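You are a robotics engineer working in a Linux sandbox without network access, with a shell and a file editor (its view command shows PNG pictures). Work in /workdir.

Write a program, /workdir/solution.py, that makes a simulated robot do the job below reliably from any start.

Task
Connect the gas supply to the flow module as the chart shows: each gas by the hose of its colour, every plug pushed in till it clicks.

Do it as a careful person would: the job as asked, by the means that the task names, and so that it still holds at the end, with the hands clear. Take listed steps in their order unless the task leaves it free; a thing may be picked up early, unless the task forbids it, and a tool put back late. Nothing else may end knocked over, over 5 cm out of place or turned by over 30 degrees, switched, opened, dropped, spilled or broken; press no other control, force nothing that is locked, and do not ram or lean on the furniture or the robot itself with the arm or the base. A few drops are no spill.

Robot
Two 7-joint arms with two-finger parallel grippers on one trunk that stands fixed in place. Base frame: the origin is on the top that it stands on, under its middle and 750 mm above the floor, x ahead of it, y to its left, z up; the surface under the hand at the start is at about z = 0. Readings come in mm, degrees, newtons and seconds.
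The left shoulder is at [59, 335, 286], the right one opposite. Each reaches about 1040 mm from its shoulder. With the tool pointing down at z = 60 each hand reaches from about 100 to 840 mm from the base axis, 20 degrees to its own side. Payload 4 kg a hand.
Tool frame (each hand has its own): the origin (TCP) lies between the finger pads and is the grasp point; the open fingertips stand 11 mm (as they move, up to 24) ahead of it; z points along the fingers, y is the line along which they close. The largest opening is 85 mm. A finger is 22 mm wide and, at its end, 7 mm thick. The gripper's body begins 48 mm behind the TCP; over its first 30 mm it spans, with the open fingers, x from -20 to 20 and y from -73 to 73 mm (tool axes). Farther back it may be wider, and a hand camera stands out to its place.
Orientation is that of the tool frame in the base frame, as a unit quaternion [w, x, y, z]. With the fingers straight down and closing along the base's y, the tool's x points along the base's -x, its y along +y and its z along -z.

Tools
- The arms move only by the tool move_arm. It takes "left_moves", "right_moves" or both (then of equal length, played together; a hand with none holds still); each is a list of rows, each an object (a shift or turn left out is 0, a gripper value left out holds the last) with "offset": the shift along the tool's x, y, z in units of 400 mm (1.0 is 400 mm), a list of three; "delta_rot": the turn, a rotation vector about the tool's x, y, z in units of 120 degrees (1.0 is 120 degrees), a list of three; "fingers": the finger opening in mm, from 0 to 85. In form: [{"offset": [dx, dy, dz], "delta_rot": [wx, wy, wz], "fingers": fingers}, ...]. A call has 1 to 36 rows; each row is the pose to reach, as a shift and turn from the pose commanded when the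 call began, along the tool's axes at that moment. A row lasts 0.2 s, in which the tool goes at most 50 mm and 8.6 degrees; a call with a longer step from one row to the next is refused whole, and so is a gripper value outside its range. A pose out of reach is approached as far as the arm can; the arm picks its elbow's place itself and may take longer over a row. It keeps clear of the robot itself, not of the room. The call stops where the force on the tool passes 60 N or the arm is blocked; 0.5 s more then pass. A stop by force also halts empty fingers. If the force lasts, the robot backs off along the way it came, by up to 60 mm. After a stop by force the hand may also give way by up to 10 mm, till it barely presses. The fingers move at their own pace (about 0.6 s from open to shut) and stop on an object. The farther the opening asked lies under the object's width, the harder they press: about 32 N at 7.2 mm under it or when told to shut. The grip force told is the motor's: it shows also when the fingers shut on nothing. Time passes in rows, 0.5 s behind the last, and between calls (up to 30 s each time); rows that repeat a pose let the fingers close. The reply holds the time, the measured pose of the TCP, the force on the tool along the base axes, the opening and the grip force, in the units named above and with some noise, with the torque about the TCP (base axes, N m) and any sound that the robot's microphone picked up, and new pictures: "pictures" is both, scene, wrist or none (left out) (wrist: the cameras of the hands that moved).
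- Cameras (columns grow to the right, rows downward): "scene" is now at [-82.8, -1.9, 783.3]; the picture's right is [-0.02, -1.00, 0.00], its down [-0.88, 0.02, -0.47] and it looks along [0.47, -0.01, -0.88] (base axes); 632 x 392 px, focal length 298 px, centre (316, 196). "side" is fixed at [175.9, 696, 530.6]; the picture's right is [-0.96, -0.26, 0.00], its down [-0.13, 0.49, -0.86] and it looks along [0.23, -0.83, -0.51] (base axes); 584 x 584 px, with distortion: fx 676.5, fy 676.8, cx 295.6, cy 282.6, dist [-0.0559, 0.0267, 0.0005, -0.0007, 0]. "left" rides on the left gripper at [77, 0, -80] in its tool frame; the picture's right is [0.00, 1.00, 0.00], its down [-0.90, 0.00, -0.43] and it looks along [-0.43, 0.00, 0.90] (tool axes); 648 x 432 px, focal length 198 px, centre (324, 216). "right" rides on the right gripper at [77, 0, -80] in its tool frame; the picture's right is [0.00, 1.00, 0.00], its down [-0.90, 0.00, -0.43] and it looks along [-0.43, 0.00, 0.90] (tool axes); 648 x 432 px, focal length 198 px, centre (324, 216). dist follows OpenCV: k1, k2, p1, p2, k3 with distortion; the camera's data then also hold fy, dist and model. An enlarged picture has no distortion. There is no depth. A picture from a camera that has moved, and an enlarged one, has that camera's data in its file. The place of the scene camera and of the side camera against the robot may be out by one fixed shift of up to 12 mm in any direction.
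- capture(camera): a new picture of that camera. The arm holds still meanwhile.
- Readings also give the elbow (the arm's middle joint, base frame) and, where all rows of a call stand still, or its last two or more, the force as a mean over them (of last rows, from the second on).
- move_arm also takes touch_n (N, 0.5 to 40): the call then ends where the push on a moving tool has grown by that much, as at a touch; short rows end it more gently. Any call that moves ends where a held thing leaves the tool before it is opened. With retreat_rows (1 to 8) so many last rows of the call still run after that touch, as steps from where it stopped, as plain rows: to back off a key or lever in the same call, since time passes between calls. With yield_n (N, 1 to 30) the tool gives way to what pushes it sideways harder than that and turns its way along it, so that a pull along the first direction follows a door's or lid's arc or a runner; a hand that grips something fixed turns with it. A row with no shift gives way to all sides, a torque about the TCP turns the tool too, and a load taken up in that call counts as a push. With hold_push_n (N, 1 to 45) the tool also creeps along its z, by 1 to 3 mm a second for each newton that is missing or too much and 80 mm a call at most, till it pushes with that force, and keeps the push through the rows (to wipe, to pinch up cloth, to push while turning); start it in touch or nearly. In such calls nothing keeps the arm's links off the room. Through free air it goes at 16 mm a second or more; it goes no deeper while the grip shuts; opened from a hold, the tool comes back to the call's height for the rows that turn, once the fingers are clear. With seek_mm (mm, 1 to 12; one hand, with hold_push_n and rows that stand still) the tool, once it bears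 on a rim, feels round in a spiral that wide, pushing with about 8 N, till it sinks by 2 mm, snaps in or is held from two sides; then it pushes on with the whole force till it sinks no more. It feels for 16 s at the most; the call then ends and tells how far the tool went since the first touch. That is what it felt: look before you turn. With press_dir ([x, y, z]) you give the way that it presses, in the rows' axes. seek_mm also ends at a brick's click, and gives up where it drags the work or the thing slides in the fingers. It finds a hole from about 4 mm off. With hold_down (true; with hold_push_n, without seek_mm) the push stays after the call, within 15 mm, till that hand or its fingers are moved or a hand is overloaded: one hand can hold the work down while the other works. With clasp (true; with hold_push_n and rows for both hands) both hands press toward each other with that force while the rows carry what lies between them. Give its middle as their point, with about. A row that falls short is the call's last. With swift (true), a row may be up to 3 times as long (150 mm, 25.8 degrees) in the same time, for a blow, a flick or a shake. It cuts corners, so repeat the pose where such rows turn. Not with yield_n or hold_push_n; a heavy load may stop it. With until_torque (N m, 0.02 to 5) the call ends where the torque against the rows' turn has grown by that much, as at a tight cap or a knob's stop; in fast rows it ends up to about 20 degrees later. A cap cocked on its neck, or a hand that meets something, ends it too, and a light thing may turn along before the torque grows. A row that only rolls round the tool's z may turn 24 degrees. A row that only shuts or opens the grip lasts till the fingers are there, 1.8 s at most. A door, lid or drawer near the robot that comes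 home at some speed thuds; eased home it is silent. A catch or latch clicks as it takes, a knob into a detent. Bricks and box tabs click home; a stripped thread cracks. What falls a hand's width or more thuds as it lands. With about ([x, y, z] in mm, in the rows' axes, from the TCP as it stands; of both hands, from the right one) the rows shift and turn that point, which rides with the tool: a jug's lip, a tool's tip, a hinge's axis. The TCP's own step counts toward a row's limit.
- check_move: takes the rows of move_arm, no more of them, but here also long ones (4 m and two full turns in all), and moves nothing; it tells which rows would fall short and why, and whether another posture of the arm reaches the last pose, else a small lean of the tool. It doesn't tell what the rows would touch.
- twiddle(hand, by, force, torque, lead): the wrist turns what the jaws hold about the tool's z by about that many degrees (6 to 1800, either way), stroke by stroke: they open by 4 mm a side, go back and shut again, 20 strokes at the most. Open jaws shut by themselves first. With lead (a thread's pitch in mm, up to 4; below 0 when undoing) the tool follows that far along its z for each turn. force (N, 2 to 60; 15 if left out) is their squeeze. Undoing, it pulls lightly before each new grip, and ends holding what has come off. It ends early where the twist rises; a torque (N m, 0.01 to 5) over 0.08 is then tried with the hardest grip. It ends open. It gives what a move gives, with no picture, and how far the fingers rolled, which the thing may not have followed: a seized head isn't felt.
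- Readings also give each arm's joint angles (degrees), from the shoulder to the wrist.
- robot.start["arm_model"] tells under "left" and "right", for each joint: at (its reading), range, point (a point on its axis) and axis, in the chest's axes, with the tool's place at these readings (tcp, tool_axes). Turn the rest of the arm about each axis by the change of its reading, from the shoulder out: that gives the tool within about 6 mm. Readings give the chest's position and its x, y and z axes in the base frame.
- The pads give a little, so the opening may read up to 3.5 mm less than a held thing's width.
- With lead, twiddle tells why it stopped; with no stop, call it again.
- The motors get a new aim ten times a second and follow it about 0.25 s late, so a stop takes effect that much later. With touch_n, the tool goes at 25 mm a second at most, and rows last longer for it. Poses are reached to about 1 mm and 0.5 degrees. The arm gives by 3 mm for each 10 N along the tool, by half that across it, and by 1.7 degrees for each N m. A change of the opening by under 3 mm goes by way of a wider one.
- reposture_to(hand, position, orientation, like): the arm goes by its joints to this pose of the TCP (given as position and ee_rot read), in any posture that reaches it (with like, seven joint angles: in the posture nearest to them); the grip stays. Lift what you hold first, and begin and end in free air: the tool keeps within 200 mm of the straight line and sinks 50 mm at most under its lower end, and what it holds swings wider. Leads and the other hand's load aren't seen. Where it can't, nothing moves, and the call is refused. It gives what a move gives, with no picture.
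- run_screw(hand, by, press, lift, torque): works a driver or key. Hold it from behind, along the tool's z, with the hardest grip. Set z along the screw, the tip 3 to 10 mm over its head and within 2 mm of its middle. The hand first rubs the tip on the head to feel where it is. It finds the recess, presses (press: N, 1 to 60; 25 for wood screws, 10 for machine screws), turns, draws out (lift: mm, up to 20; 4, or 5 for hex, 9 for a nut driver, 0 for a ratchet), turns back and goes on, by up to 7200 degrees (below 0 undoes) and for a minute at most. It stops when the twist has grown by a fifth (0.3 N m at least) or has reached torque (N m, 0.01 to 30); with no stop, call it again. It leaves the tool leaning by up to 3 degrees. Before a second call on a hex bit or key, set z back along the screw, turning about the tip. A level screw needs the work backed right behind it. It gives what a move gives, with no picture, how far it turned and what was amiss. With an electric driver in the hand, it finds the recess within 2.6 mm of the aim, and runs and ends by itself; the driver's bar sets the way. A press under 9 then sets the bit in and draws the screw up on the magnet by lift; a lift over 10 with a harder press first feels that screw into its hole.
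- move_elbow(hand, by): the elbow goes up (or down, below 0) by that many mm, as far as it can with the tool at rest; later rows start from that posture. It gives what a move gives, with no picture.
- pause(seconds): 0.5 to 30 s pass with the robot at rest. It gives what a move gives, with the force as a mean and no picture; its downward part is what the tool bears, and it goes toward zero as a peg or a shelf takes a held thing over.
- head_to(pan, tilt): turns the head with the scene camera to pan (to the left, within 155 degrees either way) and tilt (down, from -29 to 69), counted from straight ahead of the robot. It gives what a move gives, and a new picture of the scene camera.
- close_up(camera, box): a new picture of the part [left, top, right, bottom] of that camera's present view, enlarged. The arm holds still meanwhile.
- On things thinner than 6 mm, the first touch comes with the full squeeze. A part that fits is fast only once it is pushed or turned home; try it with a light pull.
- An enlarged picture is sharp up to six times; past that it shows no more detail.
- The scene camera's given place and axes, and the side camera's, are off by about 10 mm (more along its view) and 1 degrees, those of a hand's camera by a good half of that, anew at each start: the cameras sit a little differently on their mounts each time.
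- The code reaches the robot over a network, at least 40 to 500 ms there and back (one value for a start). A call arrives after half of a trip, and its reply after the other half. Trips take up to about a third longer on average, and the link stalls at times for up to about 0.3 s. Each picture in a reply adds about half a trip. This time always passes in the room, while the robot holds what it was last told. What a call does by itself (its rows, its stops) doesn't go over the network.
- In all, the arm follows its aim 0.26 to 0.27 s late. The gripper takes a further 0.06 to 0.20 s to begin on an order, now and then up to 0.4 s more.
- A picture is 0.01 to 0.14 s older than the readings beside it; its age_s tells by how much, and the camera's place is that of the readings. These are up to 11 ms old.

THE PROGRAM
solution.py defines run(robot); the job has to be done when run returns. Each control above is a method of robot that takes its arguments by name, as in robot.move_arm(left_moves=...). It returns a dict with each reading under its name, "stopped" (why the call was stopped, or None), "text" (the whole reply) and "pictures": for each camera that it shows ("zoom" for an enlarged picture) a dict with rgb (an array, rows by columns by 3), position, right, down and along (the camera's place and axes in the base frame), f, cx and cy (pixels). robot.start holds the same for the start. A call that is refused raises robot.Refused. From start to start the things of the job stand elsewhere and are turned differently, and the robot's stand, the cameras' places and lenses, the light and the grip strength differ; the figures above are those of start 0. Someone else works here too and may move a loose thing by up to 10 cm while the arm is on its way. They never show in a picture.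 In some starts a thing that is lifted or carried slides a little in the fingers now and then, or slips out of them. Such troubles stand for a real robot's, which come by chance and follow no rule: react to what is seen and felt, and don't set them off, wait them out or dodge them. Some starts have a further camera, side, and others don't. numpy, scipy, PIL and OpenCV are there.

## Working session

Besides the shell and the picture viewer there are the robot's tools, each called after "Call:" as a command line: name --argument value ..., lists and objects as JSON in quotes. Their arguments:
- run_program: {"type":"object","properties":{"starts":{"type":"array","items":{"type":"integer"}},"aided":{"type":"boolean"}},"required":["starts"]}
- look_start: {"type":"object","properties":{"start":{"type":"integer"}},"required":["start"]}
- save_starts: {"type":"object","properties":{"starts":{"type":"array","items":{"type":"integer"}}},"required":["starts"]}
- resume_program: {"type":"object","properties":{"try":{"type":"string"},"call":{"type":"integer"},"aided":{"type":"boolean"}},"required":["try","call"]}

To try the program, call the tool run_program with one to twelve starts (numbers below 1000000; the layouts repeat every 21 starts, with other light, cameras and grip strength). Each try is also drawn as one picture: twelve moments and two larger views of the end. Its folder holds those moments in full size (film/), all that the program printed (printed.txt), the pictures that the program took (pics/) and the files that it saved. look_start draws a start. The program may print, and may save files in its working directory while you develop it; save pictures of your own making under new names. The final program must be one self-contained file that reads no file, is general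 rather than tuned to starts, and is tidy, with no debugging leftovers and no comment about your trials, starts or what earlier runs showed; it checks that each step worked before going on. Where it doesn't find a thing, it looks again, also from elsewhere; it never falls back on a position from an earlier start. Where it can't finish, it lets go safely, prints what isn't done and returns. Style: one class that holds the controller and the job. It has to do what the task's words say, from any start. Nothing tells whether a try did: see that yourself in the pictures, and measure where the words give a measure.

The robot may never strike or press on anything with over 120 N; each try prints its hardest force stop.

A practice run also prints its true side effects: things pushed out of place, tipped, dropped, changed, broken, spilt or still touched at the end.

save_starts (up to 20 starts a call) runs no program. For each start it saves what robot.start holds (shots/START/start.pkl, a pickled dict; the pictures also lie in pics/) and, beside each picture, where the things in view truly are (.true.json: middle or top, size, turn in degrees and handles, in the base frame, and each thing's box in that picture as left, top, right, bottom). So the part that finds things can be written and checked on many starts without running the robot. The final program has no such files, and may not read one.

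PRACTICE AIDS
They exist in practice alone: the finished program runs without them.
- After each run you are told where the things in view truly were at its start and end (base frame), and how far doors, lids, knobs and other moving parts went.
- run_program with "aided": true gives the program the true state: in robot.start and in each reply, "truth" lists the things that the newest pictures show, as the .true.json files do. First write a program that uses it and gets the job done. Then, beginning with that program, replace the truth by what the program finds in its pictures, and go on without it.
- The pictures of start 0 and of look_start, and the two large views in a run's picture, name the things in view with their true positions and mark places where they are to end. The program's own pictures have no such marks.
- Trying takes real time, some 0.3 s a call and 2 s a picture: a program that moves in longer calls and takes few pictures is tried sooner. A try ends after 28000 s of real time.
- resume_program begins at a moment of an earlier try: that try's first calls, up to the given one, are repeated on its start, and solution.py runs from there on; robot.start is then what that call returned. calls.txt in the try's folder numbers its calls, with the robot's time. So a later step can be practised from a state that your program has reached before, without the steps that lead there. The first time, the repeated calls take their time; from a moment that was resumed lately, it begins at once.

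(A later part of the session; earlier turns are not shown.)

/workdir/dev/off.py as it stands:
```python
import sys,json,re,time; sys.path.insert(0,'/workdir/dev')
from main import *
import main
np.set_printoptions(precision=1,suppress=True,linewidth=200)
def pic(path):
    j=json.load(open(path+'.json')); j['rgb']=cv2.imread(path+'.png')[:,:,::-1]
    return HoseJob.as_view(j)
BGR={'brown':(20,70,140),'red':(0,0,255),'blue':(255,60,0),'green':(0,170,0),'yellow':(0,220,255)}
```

```bash
cd /workdir/dev; sed -n 900,1241p main.py
```

```text
        ends = []
        for colour in COLOURS:
            known = self.seated_plugs(colour) + [plug for plug in plugs if plug.colour == colour]
            if len(known) == 1:
                ends.append(far_end(top, known))
            elif not known:
                on_bench = top.points[..., 0] < self.boxes[:, 0].min() - 10
                seed = top.points.reshape(-1, 3)[(cv2.GaussianBlur(top.tint[colour], (0, 0), 1.5) * on_bench).argmax()]
                starts = [stand_in(colour, seed + HOSE_START * heading(yaw), yaw) for yaw in range(0, 360, 45)]
                ends.append(far_end(top, starts))
        return [end for end in ends if end]

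    def socket_for(self, plug, hose, others):
        """The open socket for a plug, and a cost for the other plugs that its hose would then hang over."""
        choices = []
        for socket in {socket for socket, colour in self.gas.items() if colour == plug.colour} - self.seated:
            place = self.socket(socket)[0]
            covers = sum(max(3 - np.linalg.norm((other.centre - place)[:2] / [55, 25]), 0) for other in others)
            choices.append((covers + np.linalg.norm(place - hose[-1, :3]) / 200, socket, covers))
        return min(choices)[1:]

    def lying_cost(self, top, room, centres, yaws):
        """How badly a plug would lie at each of these poses, and a little farther ahead: crowded, or out of the way."""
        points = centres[:, None] + np.array([-18, 0, 15, 33, 55, 75])[:, None] * heading(yaws)[:, None]
        tight, off = np.clip(1 - sample(top, room, points) / 24, 0, 1), self.off_work_area(points)
        here, ahead = (np.clip(20 - self.clearance(touching(points[:, k], yaws, GRIP_TILT + 0 * yaws), 25), 0, None)
                       for k in (1, 4))
        return 4 * tight[:, :3].max(1) + tight[:, 3:].mean(1) + (here + off[:, 1]) / 12 + (ahead + off[:, 4]) / 80

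    def tethered(self, colour, places, length):
        """Whether so much hose is too little to reach these places from the plug of this colour that is seated."""
        return sum(np.linalg.norm(places - plug.centre, axis=1) > length - 90 for plug in self.seated_plugs(colour))

    def drags(self, top, clutter, plug, hose):
        """For places along the hose, the best way to drag the plug into the open by pinching the hose there.

        The more often a plug has been tried in vain, the farther it is to move.
        """
        least_move = np.clip(25 * len(self.tried[plug.colour]), 50, 125)
        room = room_round(top, clutter)
        hanging = room_round(top, clutter * sum(top.tint[self.gas[socket]] for socket in self.seated))
        lengths, ways = grid([35, 60, 85, 115, 150, 190, 240, 300], np.arange(0, 360, 15)).T
        shares = np.linspace(0, 1, 25)[:, None, None]
        drags = []
        for k in range(3, len(hose), 3):
            track = hose[k, :3] + (15 + shares * (lengths[:, None] - 15)) * heading(ways)
            chains = trailed(np.vstack([hose[k::-3, :3], plug.centre]), track[-1])
            crosses = sample(top, hanging, track, 100.).min(0) < 15
            costs = (self.lying_cost(top, room, chains[-1], bearing(chains[-1] - chains[-2])) + 4 * crosses
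                     + 10 * np.clip(1 - np.linalg.norm(chains[-1] - plug.centre, axis=1) / least_move, 0, None)
                     + lengths / 250 + k / 30 + self.off_work_area(track[-1]) / 15
                     + 20 * self.tethered(plug.colour, track[-1], HOSE_LENGTH - 5 * k))
            best = costs.argmin()
            drags.append(SimpleNamespace(start=hose[k] + [0, 0, 0, 180], cost=costs[best],
                                         end=np.append(track[-1, best], bearing(chains[1, best] - chains[0, best])),
                                         height=5 if sample(top, room, track[:, best], 100.).min() > 13 else 20))
        return drags

    def cheapest(self, top, maps, grips, plug, socket, hands):
        """The cheapest of these grips for one of these hands that touches nothing fixed."""
        clearance = np.minimum(self.clearance(grips.pose, grips.opening),
                               self.clearance(shifted(grips.pose, grips.run), grips.opening))
        common = grips.cost + crowding(top, maps, grips) + np.clip(12 - clearance, 0, None) / 12
        tried = self.tried[plug.colour]
        common += .8 * len(list(takewhile(lambda earlier: earlier.pinch == grips.pinch, reversed(tried))))
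        place, yaw = self.socket(socket)
        choices = []
        for hand in hands:
            poses, spare = within_wrist_range(hand, grips.pose)
            spare_at_socket = within_wrist_range(hand, np.array([[*(place - 60 * heading(yaw)), yaw, GRIP_TILT, 0]]))[1]
            costs = (common + np.clip(60 - spare, 0, None) / 30 + np.abs(poses[:, 3] - self.aim[self.hand][3]) / 300
                     + (not grips.pinch) * np.clip(40 - spare_at_socket, 0, 30) / 40 + .2 * (hand != self.hand))
            for earlier in tried:
                alike = np.linalg.norm(grips.place + grips.run - earlier.place - earlier.run, axis=1) < 14
                costs += alike * (.8 + .4 * (hand == earlier.hand))
            costs[(clearance < 3) | (spare < 15)] = np.inf
            k = costs.argmin()
            choices.append(SimpleNamespace(plug=plug, socket=socket, hand=hand, pinch=grips.pinch, place=grips.place[k],
                                           pose=poses[k], opening=grips.opening[k], run=grips.run[k], cost=costs[k],
                                           drag=grips.drag[k] if grips.pinch else None))
        return min(choices, key=lambda grip: grip.cost)

    def best_grip(self, top, plug, hose, others, socket):
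        """The best way to take a plug: by its sleeve, or else by its hose to drag it into the open."""
        maps = surroundings(top, plug, hose, others + self.seated_plugs(plug.colour))
        grips = [self.cheapest(top, maps, sleeve_grips(plug), plug, socket, HANDS)] if plug.score else []
        if len(hose) > 3 and not any(grip.cost < 2.6 for grip in grips):
            pinches = hose_grips(self.drags(top, maps[..., 1], plug, hose))
            grips.append(self.cheapest(top, maps, pinches, plug, socket, HANDS))
        return min((grip for grip in grips if np.isfinite(grip.cost)), default=None,
                   key=lambda grip: grip.cost + (not grip.pinch) * max(grip.cost - 4, 0))

    def next_grip(self, top, plugs):
        """The grip to make next. Plugs close to the boxes go first, before hoses cover them; then begun hoses."""
        grips = []
        for plug in plugs:
            hose, others = trace_hose(top, plug), [other for other in plugs if other is not plug]
            socket, covers = self.socket_for(plug, hose, others)
            grip = self.best_grip(top, plug, hose, others, socket)
            if grip:
                distance, tries = self.from_boxes(plug.centre), len(self.tried[plug.colour])
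                urgency = ((distance < 70) * (4 + (70 - distance) / 10) + 2.5 * (plug.centre[0] < 70)
                           + 1.2 * bool(self.seated_plugs(plug.colour) or tries))
                grip.rank = (grip.cost / 3 + distance / 120 - urgency + tries ** 2 / 10 + covers * (not grip.pinch)
                             + 2 * max(1.4 - plug.score, 0))
                grips.append(grip)
        return min(grips, key=lambda grip: grip.rank, default=None)

    # ---- Handling a plug

    def refined(self, grip):
        """The grip as a close look from above shows it; None if things have moved or lie worse than they seemed."""
        top, colour = self.map_round(grip.place, 75), grip.plug.colour
        if grip.pinch:
            offsets = np.arange(-14, 14.5, .5)
            shifts = np.outer(offsets, heading(grip.pose[3] + 90))
            stretch = grip.place + np.outer(np.arange(-9, 10), heading(grip.drag.start[3]))
            tint = sample(top, top.tint[colour], stretch + shifts[:, None]).mean(1)
            match = ndimage.gaussian_filter1d(tint, 3) - np.abs(offsets) / 80
            grip.pose, grip.eye = shifted(grip.pose, shifts[match.argmax()]), top.eye
            return grip if match.max() > .2 and self.clearance(grip.pose[None], grip.opening)[0] > 1 else None
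        plugs = self.loose_plugs(top)
        plugs.sort(key=lambda plug: np.linalg.norm(plug.centre - grip.place) + 100 * (plug.colour != colour))
        if not plugs or plugs[0].colour != colour or np.linalg.norm(plugs[0].centre - grip.place) > 35:
            return None
        maps = surroundings(top, plugs[0], trace_hose(top, plugs[0], 11), plugs[1:])
        closer = self.cheapest(top, maps, sleeve_grips(plugs[0]), plugs[0], grip.socket, [self.hand])
        closer.eye = top.eye
        return closer if closer.cost < max(grip.cost + 1, 3.5) + len(self.tried[colour]) else None

    def take(self, grip):
        """Lower the open fingers along the line of sight, run them in and shut them. True if they hold the thing."""
        pose = shifted(grip.pose, -self.pad_offset[self.hand] * heading(grip.pose[3] + 90))
        landing, sight = shifted(pose, grip.run), grip.eye - grip.place - grip.run
        for way in (sight / sight[2], np.array([0, 0, 1.])):
            approach = shifted(landing, np.outer([70, 28, 12], way))
            if self.clearance(approach, grip.opening).min() > 2:
                break
        self.move(*approach[:2], fingers=grip.opening, rest=1)
        if not self.ease(raised(landing, 1), raised(pose, 1)) and grip.run.any():
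            self.ease(raised(pose, self.aim[self.hand][2] - pose[2] + .5), raised(pose, 1), force=7)
        if not self.reading['stopped'] and self.aim[self.hand][2] - pose[2] > 2:
            self.ease(raised(pose, 1))
        if self.aim[self.hand][2] - pose[2] > (3.2 if grip.pinch else 7.5):
            return False
        return .8 < self.grip() < 9 if grip.pinch else 11 < self.grip() < 19

    def hold_seen(self, colour, expected):
        """How the plug sits in the fingers now; None if it is gone or sits too badly to be pushed in."""
        if not 11 < self.width < 15.5:
            return None
        lens = remounted(self.lens[self.hand], self.fix[self.hand])
        view = self.zoom(self.hand, lens, project(lens, expected[:3] + grid([-38, 28], [-20, 20], [-4, 4])))
        view.eye, view.axes = lens.eye, lens.axes
        view.image = view.image / self.white / np.percentile(view.image, 75)
        hold = fit_hold(view, colour, expected)
        if hold is None or not (hold[0] - 2 < hold[3] < 28 and -12.5 < hold[0] < 6.5):
            return None
        self.pad_offset[self.hand] = hold[1]
        return np.append(hold[:3], max(hold[3], hold[0] + 1))

    def feel_for_hole(self, yaw, width):
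        """Push the held plug along its axis, feeling round that far for the hole."""
        way = tool_axes(self.aim[self.hand]).T @ heading(yaw)
        self.play({self.hand: [self.aim[self.hand]]}, rest=1, hold_push_n=24, press_dir=way.tolist(), seek_mm=width)

    def push_home(self, yaw):
        """Push the held plug straight in as far as it goes; once more and harder if it hasn't clicked."""
        for force in (PUSH, HARD_PUSH):
            self.move(shifted(self.aim[self.hand], 32 * heading(yaw)), step=2.5, rest=0, touch_n=force)
            if self.heard_click:
                return

    def insert(self, colour, socket, hold):
        """Carry the held plug to its socket and push it in. True if it is home."""
        place, yaw = self.socket(socket)

        def before(gap, height=place[2]):
            return carrying(hold, np.append(place[:2], height) - (PIN_END + gap) * heading(yaw), yaw)

        if not self.move(before(35, CARRY_HEIGHT), before(22, CARRY_HEIGHT - 10), step=15., rest=0, touch_n=TUG):
            return False
        for width in (4, 5, 6):
            self.move(before(12), step=15.)
            hold = self.hold_seen(colour, hold)
            if hold is None:
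                return False
            self.move(before(2), step=5.)
            self.heard_click = False
            self.feel_for_hole(yaw, width)
            pose = self.aim[self.hand]
            gap = (place - pose[:3] - tool_axes(pose) @ hold[:3]) @ heading(yaw) - COLLAR_END
            if self.heard_click or gap < 8:
                self.push_home(yaw)
            if self.heard_click:
                return True
        self.move(before(12), step=15.)
        return False

    def connect(self, grip):
        """Lift the plug that has been taken and push it into its socket. True if it is home."""
        pose = self.aim[self.hand]
        back = shifted(pose, -32 * heading(pose[3]))
        lift = back if self.clearance(back[None], 14)[0] > 5 else pose
        self.move(raised(pose, 2), rest=0)
        lifted = self.ease(raised(lift, 4), raised(lift, CARRY_HEIGHT - PLUG_RADIUS), force=TUG)
        if not lifted or pose[2] - grip.pose[2] > 3.2:
            return False
        expected = np.append((grip.plug.centre - pose[:3]) @ tool_axes(pose) * [1, 0, 1], pose[4])
        hold = self.hold_seen(grip.plug.colour, expected)
        return hold is not None and self.insert(grip.plug.colour, grip.socket, hold)

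    def put_down(self, poses, costs, height):
        """Carry what is held, at this height, to the cheapest of these poses; not as far if it is held back."""
        start = self.aim[self.hand]
        poses, spare = within_wrist_range(self.hand, poses)
        cramped = np.clip(12 - self.clearance(poses, 26), 0, None)
        overturned = (spare < 25) | (np.abs(poses[:, 3] - start[3]) > 200)
        pose = poses[(costs + 50 * (cramped > 0) + cramped + 500 * overturned).argmin()]
        self.move(raised(start, 3), rest=0)
        if not self.ease(at_height(start, pose[2] + height), raised(pose, height), force=6):
            back = at_height(start - self.aim[self.hand], 0)
            self.move(self.aim[self.hand] + back * 25 / max(np.linalg.norm(back[:3]), 25), step=10., rest=0)
            pose = at_height(self.aim[self.hand], pose[2])
        if self.width > .8 and self.clearance(pose[None], 26)[0] > 3:
            self.ease(raised(pose, 1.5))

    def drag(self, grip):
        """Drag the pinched hose as planned, as far as there is room, and turn the hand with it as far as it can."""
        shares, turns = grid([1, .85, .7, .5, .3], np.arange(-80, 81, 10)).T
        places = grip.place + np.outer(shares, grip.drag.end[:3] - grip.place)
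        costs = 10 * (1 - shares) + np.abs(turns - wrap(grip.drag.end[3] - grip.drag.start[3])) / 80
        self.put_down(touching(places, grip.pose[3] + turns, grip.pose[4] + 0 * turns), costs, grip.drag.height)

    def lay_down(self, top, grip):
        """Lay the held plug in a free place nearby, where it can be taken anew."""
        start = self.aim[self.hand]
        room = room_round(top, surroundings(top, grip.plug, trace_hose(top, grip.plug, 12), [])[..., 1])
        options = grid(np.arange(110, self.boxes[:, 0].min() - 70, 14), np.arange(-340, 341, 14), [PLUG_RADIUS],
                       np.arange(-135, 136, 45))
        spots, yaws = options[:, :3], options[:, 3]
        costs = (self.lying_cost(top, room, spots, yaws) + np.linalg.norm(spots[:, :2] - start[:2], axis=1) / 80
                 + np.abs(wrap(yaws - start[3])) / 120 + 20 * self.tethered(grip.plug.colour, spots, HOSE_LENGTH))
        self.put_down(touching(spots, yaws, grip.pose[4] + 0 * yaws), costs, CARRY_HEIGHT - PLUG_RADIUS)

    def handle(self, top, grip):
        """Make one grip, and with it either connect the plug or bring it where it is easier to take."""
        closer = self.refined(grip) if self.bring(grip.hand, raised(grip.pose, 110), grip.opening) else None
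        self.tried[grip.plug.colour].append(closer or grip)
        if closer is None or not self.in_reach(closer.pose):
            return
        grip, taken = closer, self.take(closer)
        if taken and grip.pinch:
            self.drag(grip)
        elif taken and self.connect(grip):
            self.seated.add(grip.socket)
            self.tried[grip.plug.colour].clear()
            self.let_go()
            return
        elif taken and self.width > .8:
            self.lay_down(top, grip)
        self.let_go(26 if taken else grip.opening)
        self.rise_free()

    # ---- Checking

    def press_home(self, socket, gap):
        """Take a plug that stands out of its socket by the sleeve, and push it in."""
        place, yaw = self.socket(socket)
        hold = np.array([0, 0, FINGERTIP - 4.5, GRIP_TILT])
        pose = carrying(hold, place - (COLLAR_END + gap) * heading(yaw), yaw)
        self.move(raised(pose, 60), raised(pose, 15), fingers=28, step=30., rest=0)
        if self.ease(pose) and 11 < self.grip() < 19:
            self.heard_click = False
            self.push_home(yaw)
        self.let_go()

    def inspect(self, index):
        """Look closely at one box, note which plugs are in it and press home any that stand out. True if none did."""
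        box = self.boxes[index]
        self.bring(self.hand, np.array([*(box[:3] - 55 * heading(box[3]) + [0, 0, 130]), box[3], 0., 0.]), 85)
        top = self.map_round(box[:3] - 30 * heading(box[3]), np.array([65, 150]))
        gaps = {(index, k): socket_gap(top, self.gas[index, k], *self.socket((index, k))) for k in range(5)}
        self.seated = (self.seated - set(gaps)) | {socket for socket, gap in gaps.items() if gap is not None}
        standing_out = {socket: gap for socket, gap in gaps.items()
                        if gap is not None and gap > (2.1 if socket in self.pressed else 1.3)}
        for socket, gap in standing_out.items():
            self.press_home(socket, gap)
            self.pressed.add(socket)
        return not standing_out

    # ---- The job

    def prepare(self):
        """Read the chart and find the sockets. Gives what is amiss, or None."""
        self.park_both()
        numbers = self.read_chart()
        if not numbers:
            return 'the chart could not be read'
        for hand in HANDS:
            if not any(self.calibrate(hand, *viewpoint) for viewpoint in SOCKET_VIEWPOINTS):
                return 'the sockets could not be found'
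        if not any(self.assign_gases(numbers, distance) for distance in (90, 125, 70)):
            return 'the colours of the outlets could not be told'
        return None

    def connect_all(self):
        """Connect plug after plug, looking afresh each time. Gives what is amiss, or None."""
        fruitless = 0
        for _ in range(MOST_STEPS):
            if len(self.seated) == len(self.gas) or self.heard_pop or fruitless == 2:
                self.heard_pop = False
                if all([self.inspect(0), self.inspect(1)]) and len(self.seated) == len(self.gas):
                    return None
            if len(self.seated) == len(self.gas):
                continue
            top = self.survey(*BENCH_VIEWPOINTS[fruitless])
            plugs = self.loose_plugs(top)
            grip = self.next_grip(top, plugs + (self.hidden_plugs(top, plugs) if fruitless > 1 else []))
            fruitless = 0 if grip else fruitless + 1
            if grip:
                self.handle(top, grip)
            elif fruitless == len(BENCH_VIEWPOINTS):
                break
        missing = [f"{colour} to {('the supply', f'inlet {socket[1] + 1}')[socket[0]]}"
                   for socket, colour in self.gas.items() if socket not in self.seated]
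        return 'not connected: ' + ', '.join(missing) if missing else 'a plug may not be fully home'

    def run(self):
        """Do the whole job, take the hands clear and say how it stands."""
        try:
            trouble = self.prepare() or self.connect_all()
        except self.robot.Refused as refusal:
            trouble = f'the robot refused a call ({refusal})'
            if self.hand:
                self.let_go()
        self.park_both()
        print(f'Not done: {trouble}.' if trouble else 'All five hoses are connected.')


def run(robot):
    HoseJob(robot).run()
```

```bash
cd /workdir/dev; cat t8.py; ls /workdir/tries 2>/dev/null | tail -30; ls /workdir; awk 'length>120' main.py | wc -l
```

```text
# planner on saved survey maps: t8.py RUNNAME n n ...
from off import *
import pickle,glob
exec(open('dbg.py').read().replace("open('log.txt', 'w', buffering=1)","sys.stdout").replace("f'd{_N[0]:03d}","f'/tmp/d{_N[0]:03d}"))
def load(run,n):
    im,eye,p0,boxes,seated,gas,hand=pickle.load(open(f'../runs/{run}/top{n:03d}.pkl','rb'))
    image=im.astype(np.float32)/100+.005; high=p0[:2]+.5; scale=1.
    xs=p0[0]-np.arange(im.shape[0]); ys=p0[1]-np.arange(im.shape[1])
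    light=np.log(image.mean(2)+.1); fine=light-cv2.GaussianBlur(light,(0,0),3)
    top=SimpleNamespace(image=image,eye=eye,scale=1.,points=grid(xs,ys,[7.]).reshape(len(xs),len(ys),3),axes=np.array([[0.,-1,0],[-1,0,0],[0,0,-1]]),f=eye[2]-7,centre=(high-eye[:2])[::-1],tint=tints(cv2.GaussianBlur(image,(0,0),.6)),glint=np.clip(cv2.GaussianBlur(np.abs(fine),(0,0),1.2)/.2,0,1))
    top.coloured=sum(top.tint.values())
    class R: start=pickle.load(open(f'/workdir/shots/0/start.pkl','rb'))
    j=HoseJob(R); j.hand=hand; j.boxes_seen_by={h:boxes for h in HANDS}; j.seated=seated; j.gas=gas
    return j,top
if __name__=='__main__':
  ims=[]
  for a in sys.argv[1:]:
    if not a.isdigit(): run=a; continue
    j,top=load(run,int(a)); plugs=j.loose_plugs(top); t=time.time(); g=j.next_grip(top,plugs+(j.hidden_plugs(top,plugs) if not plugs else [])); print(run,a,round(time.time()-t,1),g and g.pinch and round(g.drag.cost,1))
    im=_map(top,plugs,g)
    if g and g.pinch:
        h=trace_hose(top,g.plug); k=np.linalg.norm(h[:,:3]-g.place,axis=1).argmin(); c=trailed(np.vstack([h[k::-3,:3],g.plug.centre]),g.drag.end[None,:3])[:,0]
        cv2.polylines(im,[project(top,c).astype(np.int32)],False,(0,0,0),1); cv2.circle(im,project(top,c[-1]).astype(int),7,(0,0,0),1)
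    im=cv2.resize(im[:486,150:-150],(533,350),interpolation=cv2.INTER_AREA); cv2.putText(im,run.split('start')[-1]+':'+a,(4,342),0,.5,(255,0,255),2); ims.append(im)
  while len(ims)%3: ims.append(ims[0]*0)
  cv2.imwrite('/tmp/a.png',np.vstack([np.hstack(ims[i:i+3]) for i in range(0,len(ims),3)]))
dev
pics
runs
shots
solution.py
start0
0
```

```bash
cd /workdir/dev; cp main.py main_v11.py; cp main.py ../solution.py; python -m py_compile ../solution.py && echo ok; ls ../runs | tail -8
```

```text
ok
031_start2086
031_start2090
031_start2096
032_start3003
032_start3004
032_start3005
032_start3007
032_start3011
```

Call:
run_program --starts '[3006,3008,3009,3010,3012,3013]'

```text
start 3006: the program ran to its end; ended at 924 s after 426 calls; force stops 0; side effects: none; picture: runs/033_start3006/film.png
truly, at the start (base frame, mm): brown hose middle [286.0, -388.0, 3.0]; brown hose plug middle [264.0, -225.0, 7.0], turned 0.0 degrees; brown hose plug middle [305.0, -225.0, 7.0], turned 178.0 degrees; red hose middle [327.0, 64.0, 4.0]; red hose plug middle [256.0, -83.0, 7.0], turned -18.0 degrees; red hose plug middle [293.0, -96.0, 7.0], turned -19.0 degrees; blue hose middle [417.0, -381.0, 3.0]; blue hose plug middle [374.0, -235.0, 7.0], turned 28.0 degrees; blue hose plug middle [410.0, -215.0, 7.0], turned -152.0 degrees; green hose middle [382.0, 95.0, 4.0]; green hose plug middle [421.0, -64.0, 7.0], turned 21.0 degrees; green hose plug middle [458.0, -50.0, 7.0], turned 21.0 degrees; yellow hose middle [216.0, 178.0, 3.0]; yellow hose plug middle [191.0, 16.0, 7.0], turned 178.0 degrees; yellow hose plug middle [231.0, 15.0, 7.0], turned 178.0 degrees
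truly, at the end (base frame, mm): brown hose middle [380.0, 42.0, 31.0]; brown hose plug middle [463.0, 197.0, 40.0], turned -89.0 degrees; brown hose plug middle [463.0, -178.0, 40.0], turned 87.0 degrees; red hose middle [381.0, -70.0, 26.0]; red hose plug middle [463.0, -271.0, 41.0], turned 72.0 degrees; red hose plug middle [463.0, 150.0, 40.0], turned 61.0 degrees; blue hose middle [381.0, 46.0, 31.0]; blue hose plug middle [463.0, 105.0, 40.0], turned 87.0 degrees; blue hose plug middle [463.0, -132.0, 40.0], turned -87.0 degrees; green hose middle [380.0, -83.0, 25.0]; green hose plug middle [463.0, -316.0, 40.0], turned 91.0 degrees; green hose plug middle [463.0, 59.0, 40.0], turned 92.0 degrees; yellow hose middle [417.0, -6.0, 44.0]; yellow hose plug middle [463.0, -224.0, 40.0], turned 88.0 degrees; yellow hose plug middle [462.0, 14.0, 40.0], turned 85.0 degrees; purple banded collection tube middle [370.0, -615.0, 48.0], turned -90.0 degrees
All five hoses are connected.

start 3008: the program ran to its end; ended at 2214 s after 1204 calls; force stops 0; side effects: none; picture: runs/033_start3008/film.png
truly, at the start (base frame, mm): brown hose middle [310.0, -173.0, 3.0]; brown hose plug middle [210.0, -43.0, 7.0], turned 30.0 degrees; brown hose plug middle [246.0, -22.0, 7.0], turned -152.0 degrees; red hose middle [356.0, 232.0, 3.0]; red hose plug middle [352.0, 72.0, 7.0], turned 4.0 degrees; red hose plug middle [394.0, 69.0, 7.0], turned 7.0 degrees; blue hose middle [370.0, -199.0, 4.0]; blue hose plug middle [320.0, -46.0, 7.0], turned 13.0 degrees; blue hose plug middle [362.0, -36.0, 7.0], turned -167.0 degrees; green hose middle [268.0, 234.0, 5.0]; green hose plug middle [267.0, 68.0, 7.0], turned -179.0 degrees; green hose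 plug middle [308.0, 78.0, 7.0], turned -172.0 degrees; yellow hose middle [264.0, 225.0, 5.0]; yellow hose plug middle [170.0, 88.0, 7.0], turned 153.0 degrees; yellow hose plug middle [209.0, 74.0, 7.0], turned 153.0 degrees
truly, at the end (base frame, mm): brown hose middle [308.0, 61.0, 35.0]; brown hose plug middle [413.0, 247.0, 40.0], turned -18.0 degrees; brown hose plug middle [413.0, -129.0, 40.0], turned -78.0 degrees; red hose middle [319.0, -2.0, 35.0]; red hose plug middle [412.0, 201.0, 40.0], turned -105.0 degrees; red hose plug middle [413.0, -220.0, 40.0], turned 72.0 degrees; blue hose middle [290.0, 54.0, 19.0]; blue hose plug middle [412.0, 155.0, 40.0], turned -86.0 degrees; blue hose plug middle [413.0, -83.0, 40.0], turned 85.0 degrees; green hose middle [328.0, -48.0, 21.0]; green hose plug middle [413.0, -267.0, 40.0], turned 103.0 degrees; green hose plug middle [413.0, 109.0, 40.0], turned -95.0 degrees; yellow hose middle [312.0, -14.0, 21.0]; yellow hose plug middle [413.0, -175.0, 40.0], turned 90.0 degrees; yellow hose plug middle [413.0, 63.0, 40.0], turned -93.0 degrees; red banded collection tube middle [358.0, -565.0, 48.0], turned -90.0 degrees
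All five hoses are connected.

start 3009: the program ran to its end; ended at 1044 s after 488 calls; force stops 0; side effects: none; picture: runs/033_start3009/film.png
truly, at the start (base frame, mm): brown hose middle [163.0, -365.0, 3.0]; brown hose plug middle [193.0, -204.0, 7.0], turned -18.0 degrees; brown hose plug middle [232.0, -217.0, 7.0], turned 160.0 degrees; red hose middle [290.0, 116.0, 3.0]; red hose plug middle [221.0, -40.0, 7.0], turned -16.0 degrees; red hose plug middle [263.0, -39.0, 7.0], turned -21.0 degrees; blue hose middle [355.0, -228.0, 3.0]; blue hose plug middle [340.0, -73.0, 7.0], turned 15.0 degrees; blue hose plug middle [379.0, -63.0, 7.0], turned -166.0 degrees; green hose middle [380.0, 179.0, 3.0]; green hose plug middle [324.0, 27.0, 7.0], turned -25.0 degrees; green hose plug middle [362.0, 17.0, 7.0], turned -9.0 degrees; yellow hose middle [304.0, 191.0, 5.0]; yellow hose plug middle [199.0, 62.0, 7.0], turned 150.0 degrees; yellow hose plug middle [236.0, 44.0, 7.0], turned 149.0 degrees
truly, at the end (base frame, mm): brown hose middle [300.0, 48.0, 32.0]; brown hose plug middle [413.0, 247.0, 40.0], turned -87.0 degrees; brown hose plug middle [413.0, -129.0, 40.0], turned 87.0 degrees; red hose middle [324.0, -7.0, 25.0]; red hose plug middle [413.0, 201.0, 40.0], turned 88.0 degrees; red hose plug middle [413.0, -221.0, 41.0], turned 94.0 degrees; blue hose middle [283.0, 23.0, 15.0]; blue hose plug middle [412.0, -83.0, 40.0], turned -85.0 degrees; blue hose plug middle [413.0, 155.0, 40.0], turned -87.0 degrees; green hose middle [293.0, -76.0, 17.0]; green hose plug middle [413.0, -267.0, 40.0], turned 91.0 degrees; green hose plug middle [413.0, 109.0, 40.0], turned 93.0 degrees; yellow hose middle [298.0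, -9.0, 25.0]; yellow hose plug middle [413.0, 63.0, 40.0], turned -88.0 degrees; yellow hose plug middle [413.0, -175.0, 40.0], turned -91.0 degrees; red banded collection tube middle [358.0, -565.0, 48.0], turned -90.0 degrees
All five hoses are connected.

start 3010: the simulator could not run this start; take another

start 3012: the program ran to its end; ended at 735 s after 323 calls; force stops 0; side effects: none; picture: runs/033_start3012/film.png
truly, at the start (base frame, mm): brown hose middle [186.0, -213.0, 3.0]; brown hose plug middle [165.0, -50.0, 7.0], turned 0.0 degrees; brown hose plug middle [206.0, -50.0, 7.0], turned 178.0 degrees; red hose middle [309.0, 168.0, 6.0]; red hose plug middle [354.0, 25.0, 7.0], turned -155.0 degrees; red hose plug middle [417.0, 32.0, 7.0], turned 26.0 degrees; blue hose middle [289.0, -362.0, 3.0]; blue hose plug middle [279.0, -199.0, 7.0], turned -4.0 degrees; blue hose plug middle [319.0, -201.0, 7.0], turned 176.0 degrees; green hose middle [248.0, 271.0, 3.0]; green hose plug middle [260.0, 106.0, 7.0], turned -167.0 degrees; green hose plug middle [300.0, 116.0, 7.0], turned 16.0 degrees; yellow hose middle [252.0, 203.0, 4.0]; yellow hose plug middle [147.0, 79.0, 7.0], turned -30.0 degrees; yellow hose plug middle [176.0, 59.0, 7.0], turned -32.0 degrees
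truly, at the end (base frame, mm): brown hose middle [323.0, 26.0, 27.0]; brown hose plug middle [413.0, -129.0, 41.0], turned -111.0 degrees; brown hose plug middle [413.0, 247.0, 40.0], turned 98.0 degrees; red hose middle [327.0, -14.0, 25.0]; red hose plug middle [413.0, -221.0, 40.0], turned 93.0 degrees; red hose plug middle [413.0, 201.0, 40.0], turned -91.0 degrees; blue hose middle [333.0, -22.0, 28.0]; blue hose plug middle [413.0, -83.0, 39.0], turned -78.0 degrees; blue hose plug middle [413.0, 155.0, 40.0], turned 91.0 degrees; green hose middle [333.0, -95.0, 24.0]; green hose plug middle [413.0, -267.0, 40.0], turned -92.0 degrees; green hose plug middle [413.0, 109.0, 40.0], turned 96.0 degrees; yellow hose middle [345.0, -16.0, 32.0]; yellow hose plug middle [413.0, 63.0, 40.0], turned -83.0 degrees; yellow hose plug middle [413.0, -175.0, 40.0], turned 89.0 degrees; red banded collection tube middle [358.0, -565.0, 48.0], turned -90.0 degrees
All five hoses are connected.

start 3013: the program ran to its end; ended at 876 s after 373 calls; force stops 0; side effects: none; picture: runs/033_start3013/film.png
truly, at the start (base frame, mm): brown hose middle [256.0, -172.0, 3.0]; brown hose plug middle [213.0, -14.0, 7.0], turned 8.0 degrees; brown hose plug middle [254.0, -8.0, 7.0], turned -174.0 degrees; red hose middle [340.0, 227.0, 4.0]; red hose plug middle [399.0, 77.0, 7.0], turned 30.0 degrees; red hose plug middle [440.0, 93.0, 7.0], turned 32.0 degrees; blue hose middle [344.0, -303.0, 3.0]; blue hose plug middle [392.0, -146.0, 7.0], turned -24.0 degrees; blue hose plug middle [429.0, -163.0, 7.0], turned 155.0 degrees; green hose middle [321.0, 156.0, 3.0]; green hose plug middle [356.0, -10.0, 7.0], turned 17.0 degrees; green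 hose plug middle [389.0, 13.0, 7.0], turned -155.0 degrees; yellow hose middle [245.0, 273.0, 3.0]; yellow hose plug middle [186.0, 121.0, 7.0], turned 165.0 degrees; yellow hose plug middle [225.0, 110.0, 7.0], turned 168.0 degrees
truly, at the end (base frame, mm): brown hose middle [357.0, 117.0, 22.0]; brown hose plug middle [463.0, -79.0, 40.0], turned 88.0 degrees; brown hose plug middle [463.0, 297.0, 40.0], turned 87.0 degrees; red hose middle [357.0, 49.0, 15.0]; red hose plug middle [463.0, -171.0, 40.0], turned -94.0 degrees; red hose plug middle [463.0, 251.0, 40.0], turned 179.0 degrees; blue hose middle [358.0, 55.0, 20.0]; blue hose plug middle [463.0, 205.0, 40.0], turned -88.0 degrees; blue hose plug middle [463.0, -33.0, 40.0], turned -85.0 degrees; green hose middle [339.0, -31.0, 15.0]; green hose plug middle [463.0, -217.0, 40.0], turned 87.0 degrees; green hose plug middle [463.0, 159.0, 40.0], turned -90.0 degrees; yellow hose middle [317.0, -25.0, 15.0]; yellow hose plug middle [463.0, -125.0, 40.0], turned -85.0 degrees; yellow hose plug middle [463.0, 113.0, 40.0], turned 90.0 degrees; purple banded collection tube middle [370.0, -515.0, 48.0], turned -90.0 degrees
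All five hoses are connected.
```

View /workdir/runs/033_start3008/film.png

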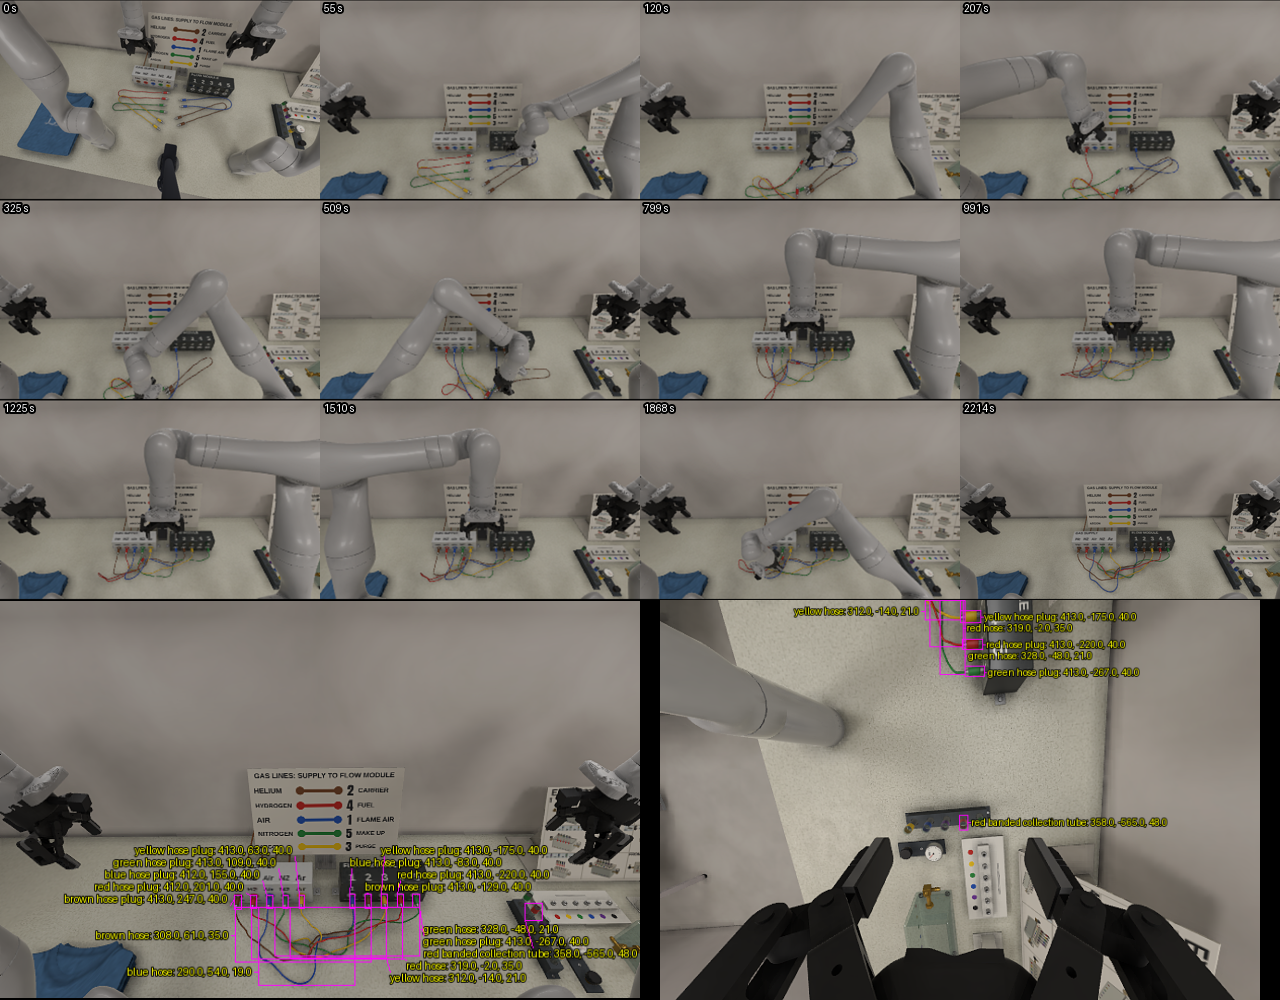

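```bash
cd /workdir/dev; cat rs.py; python rs.py 033_start3008 | tail -80
```

```text
# rebuild survey maps and plans from the pictures of a clean run: rs.py RUN n n ...
from off import *
import glob,os,pickle
exec(open('dbg.py').read().replace("open('log.txt', 'w', buffering=1)","sys.stdout").replace("f'd{_N[0]:03d}","f'/tmp/d{_N[0]:03d}"))
class Run:
    def __init__(s,run):
        s.d=d='../runs/'+run; s.Z=Z=sorted(glob.glob(d+'/pics/*_zoom.json'),key=lambda z:int(os.path.basename(z).split('_')[0]))
        s.J=J=[json.load(open(z)) for z in Z]; s.S=[]; k=0
        while k<len(Z)-3:
            if 400<J[k]['position'][2]<520 and all(np.abs(np.array(J[k+i]['position'])-J[k]['position']).max()<2 for i in range(4)): s.S.append(k); k+=4
            else: k+=1
        s.cal={}
        for h,hand in enumerate(HANDS):
            V=[pic(z[:-5]) for z in Z[1+5*h:6+5*h]]; s.cal[hand]=adjust(V,find_boxes(V[0]))
    def load(s,n):
        class R: start=pickle.load(open(f'/workdir/shots/0/start.pkl','rb'))
        j=HoseJob(R); j.boxes_seen_by={h:s.cal[h][1] for h in HANDS}
        j.gas={(k//5,k%5):c for k,c in enumerate('brown red blue green yellow blue brown yellow red green'.split())}
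        best=None
        for hand in HANDS:
            j.hand=hand; V=[remounted(pic(s.Z[s.S[n]+i][:-5]),s.cal[hand][0]) for i in range(4)]
            top=top_view(V,(-20,-520),(j.boxes[:,0].mean()+40,520),1.)
            rings=sum(float(sample(top,top.coloured,p[None]+grid([0],[-9,9],[0])).sum()) for p in socket_row(j.boxes[0]))
            if best is None or rings>best[0]: best=rings,hand,top
        _,j.hand,top=best
        j.seated={so for so,c in j.gas.items() if sample(top,top.tint[c],j.socket(so)[0]+grid([-26,-20,-14],[-3,0,3],[6])).mean()>.6}
        return j,top
if __name__=='__main__':
    r=Run(sys.argv[1]); ims=[]
    if len(sys.argv)==2:
        for n,k in enumerate(r.S):
            nxt=(r.S+[len(r.Z)])[n+1]; out=[]
            for q in range(k+4,nxt):
                e,a=np.array(r.J[q]['position']),np.array(r.J[q]['along']); p=e+a*(7-e[2])/a[2]
                out.append(f"eye{e.round().astype(int).tolist()}")
            print(n,os.path.basename(r.Z[k])[:4],np.round(r.J[k]['position'][:2]),*out)
    for n in map(int,sys.argv[2:]):
        j,top=r.load(n); j.tried["red"]=[SimpleNamespace(pinch=False,place=np.zeros(3),run=np.zeros(3),hand="left")]*int(os.environ.get("TR",0)); plugs=j.loose_plugs(top); g=j.next_grip(top,plugs+(j.hidden_plugs(top,plugs) if not plugs else []))
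        im=cv2.resize(_map(top,plugs,g)[:400,130:-190],(533,296),interpolation=cv2.INTER_AREA); cv2.putText(im,str(n),(4,290),0,.5,(255,0,255),2); ims.append(im)
    while len(ims)%3: ims.append(ims[0]*0)
    if ims: cv2.imwrite('/tmp/a.png',np.vstack([np.hstack(ims[i:i+3]) for i in range(0,len(ims),3)]))
0 045_ [198.  -1.] eye[297, 162, 191]
1 070_ [198.  -2.] eye[301, -128, 189] eye[286, -158, 147] eye[274, -84, 112]
2 099_ [199.  -0.] eye[289, 59, 206] eye[262, 74, 161] eye[292, 200, 131]
3 129_ [198.  -1.] eye[307, -143, 206] eye[357, -136, 162] eye[290, 154, 131]
4 158_ [198.   0.] eye[243, 90, 205] eye[223, 116, 162] eye[290, 109, 131]
5 185_ [199.  -0.] eye[133, 85, 204]
6 194_ [197.   1.] eye[119, 24, 214]
7 219_ [197.  -1.] eye[196, 84, 204] eye[200, 118, 162] eye[295, -268, 127]
8 245_ [199.  -2.] eye[241, -77, 214]
9 266_ [197.  -2.] eye[354, -201, 205] eye[375, -222, 163] eye[290, -129, 129]
10 293_ [198.   1.] eye[262, -167, 204] eye[274, -198, 163] eye[289, 248, 129]
11 319_ [197.   0.] eye[214, -49, 214]
12 340_ [198.  -1.] eye[236, 7, 205]
13 360_ [198.  -2.] eye[235, -1, 204] eye[246, 5, 163]
14 385_ [196.  -2.] eye[232, 3, 205] eye[262, 21, 161] eye[291, 62, 132] eye[291, 63, 130]
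15 416_ [198.  -1.] eye[205, -23, 204] eye[242, -22, 161] eye[288, -176, 131]
16 442_ [198.  -2.] eye[372, 106, 204]
17 459_ [197.  -1.] eye[100, 159, 214]
18 481_ [198.   0.]
19 487_ [183. 129.] eye[294, 152, 250] eye[296, -177, 250]
20 500_ [ 183. -131.] eye[261, 397, 215]
21 509_ [199.  -1.]
22 515_ [183. 129.] eye[295, 152, 251] eye[296, -177, 251]
23 527_ [ 183. -132.] eye[261, 396, 214]
24 537_ [198.  -1.]
25 543_ [182. 129.] eye[295, 152, 250] eye[296, -176, 251]
26 562_ [ 182. -132.] eye[238, 384, 212]
27 572_ [198.  -2.]
28 578_ [182. 129.] eye[295, 152, 251] eye[296, -178, 250]
29 590_ [ 182. -132.] eye[274, 381, 214]
30 607_ [198.  -0.]
31 613_ [182. 128.] eye[295, 153, 252] eye[296, -178, 250]
32 625_ [ 182. -131.] eye[224, 354, 214]
33 645_ [197.  -1.] eye[188, 167, 213]
34 660_ [197.  -1.] eye[204, 228, 213]
35 682_ [198.  -1.] eye[252, 156, 211]
36 697_ [198.  -0.] eye[326, 229, 213]
37 715_ [198.  -2.] eye[226, 290, 217]
38 731_ [198.  -1.] eye[232, 314, 215]
39 746_ [198.  -2.] eye[236, 222, 214]
40 767_ [198.  -1.] eye[220, 269, 212]
41 782_ [197.  -1.] eye[318, 75, 212]
42 794_ [198.   0.] eye[321, 78, 215]
43 803_ [198.   0.] eye[220, 288, 214]
44 822_ [196.  -1.] eye[310, 406, 215]
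45 832_ [197.  -1.] eye[249, 164, 191]
46 848_ [198.  -1.] eye[265, 121, 215]
47 865_ [198.   1.] eye[258, 140, 203]
48 881_ [198.   1.] eye[259, 151, 214]
49 896_ [197.   1.] eye[271, 345, 214]
50 915_ [198.  -1.] eye[272, 316, 212]
51 938_ [198.  -1.] eye[291, 220, 214]
52 954_ [197.  -2.] eye[300, 311, 215]
53 970_ [198.  -3.] eye[271, 268, 215]
54 993_ [198.  -3.] eye[283, 172, 202]
55 1011 [198.  -1.] eye[276, 166, 204]
56 1029 [198.   1.] eye[338, 382, 214]
57 1053 [199.  -1.] eye[329, 351, 214]
58 1074 [197.  -2.] eye[256, 200, 189]
59 1091 [198.  -1.] eye[329, 81, 213]
60 1107 [198.   1.] eye[320, 142, 203]
61 1131 [197.   1.] eye[330, 71, 215]
62 1147 [198.   0.] eye[239, 212, 212]
63 1173 [197.  -1.] eye[273, 52, 203]
64 1195 [198.  -0.] eye[266, -4, 205]
65 1220 [197.  -1.] eye[250, 24, 204] eye[218, 6, 161] eye[278, -221, 119] eye[296, 152, 251] eye[295, -177, 250] eye[295, 152, 250] eye[295, -177, 250]
```

```bash
cd /workdir/dev; python rs.py 033_start3008 15 16 17 18 21 27 30 33 35 37 39 41
```

```text
[0] NEXT seated 8 loose 2 yellow at [120.7 -53.1] yaw -160 sc 1.67 -> (1, 2) right reach 0 pose [ 123.   -52.2   24.9 -159.6    8.     0. ] open 25 cost 0.53 run 0 /tmp/d001_map.jpg
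[0] NEXT seated 9 loose 1 red at [348.7  20.5] yaw -94 sc 1.18 -> (1, 3) right reach 0 pose [ 349.3   22.9   24.9 -104.2    8.     0. ] open 30 cost 6.36 run 0 /tmp/d002_map.jpg
[0] NEXT seated 9 loose 1 red at [354.7  48.5] yaw -99 sc 1.29 -> (1, 3) right reach 205 pose [172.  142.1  23.6 -13.5   0.    0. ] open 20 cost 13.28 run 0 /tmp/d003_map.jpg
[0] NEXT seated 9 loose 1 red at [286.6 349.5] yaw 81 sc 0.00 -> (1, 3) right reach 34 pose [283.7 315.8  23.6 -52.9   0.    0. ] open 34 cost 4.60 run 0 /tmp/d004_map.jpg
[0] NEXT seated 9 loose 1 red at [286.5 349. ] yaw 81 sc 0.00 -> (1, 3) right reach 34 pose [283.6 315.4  23.6 -52.9   0.    0. ] open 34 cost 4.64 run 0 /tmp/d005_map.jpg
[0] NEXT seated 9 loose 1 red at [282.4 350. ] yaw 86 sc 0.00 -> (1, 3) right reach 34 pose [281.  316.1  23.6 -57.4   0.    0. ] open 34 cost 4.51 run 0 /tmp/d006_map.jpg
[0] NEXT seated 9 loose 1 red at [280. 349.] yaw 86 sc 0.00 -> (1, 3) right reach 34 pose [279.  315.1  23.6 -57.4   0.    0. ] open 34 cost 4.54 run 0 /tmp/d007_map.jpg
[0] NEXT seated 9 loose 1 red at [374.1  55.5] yaw -119 sc 1.41 -> (1, 3) right reach 156 pose [263.  165.6  23.6  -1.8   0.    0. ] open 20 cost 13.00 run 0 /tmp/d008_map.jpg
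[0] NEXT seated 9 loose 1 red at [365.3 110.5] yaw -34 sc 1.47 -> (1, 3) right reach 260 pose [282.  355.4  25.7  34.3  16.    0. ] open 34 cost 12.82 run 0 /tmp/d009_map.jpg
[0] NEXT seated 9 loose 1 red at [368.5 107.7] yaw -27 sc 1.51 -> (1, 3) right reach 173 pose [263.7 245.   23.6 -67.5   0.    0. ] open 20 cost 12.48 run 0 /tmp/d010_map.jpg
[0] NEXT seated 9 loose 1 red at [367.3 107.9] yaw -26 sc 1.53 -> (1, 3) right reach 230 pose [ 285.5  322.9   23.6 -106.8    0.     0. ] open 13 cost 11.19 run 0 /tmp/d011_map.jpg
[0] NEXT seated 9 loose 1 red at [369.7 100.9] yaw -37 sc 1.53 -> (1, 3) right reach 77 pose [312.  151.6  23.6 -86.6   0.    0. ] open 26 cost 15.69 run 0 /tmp/d012_map.jpg
```

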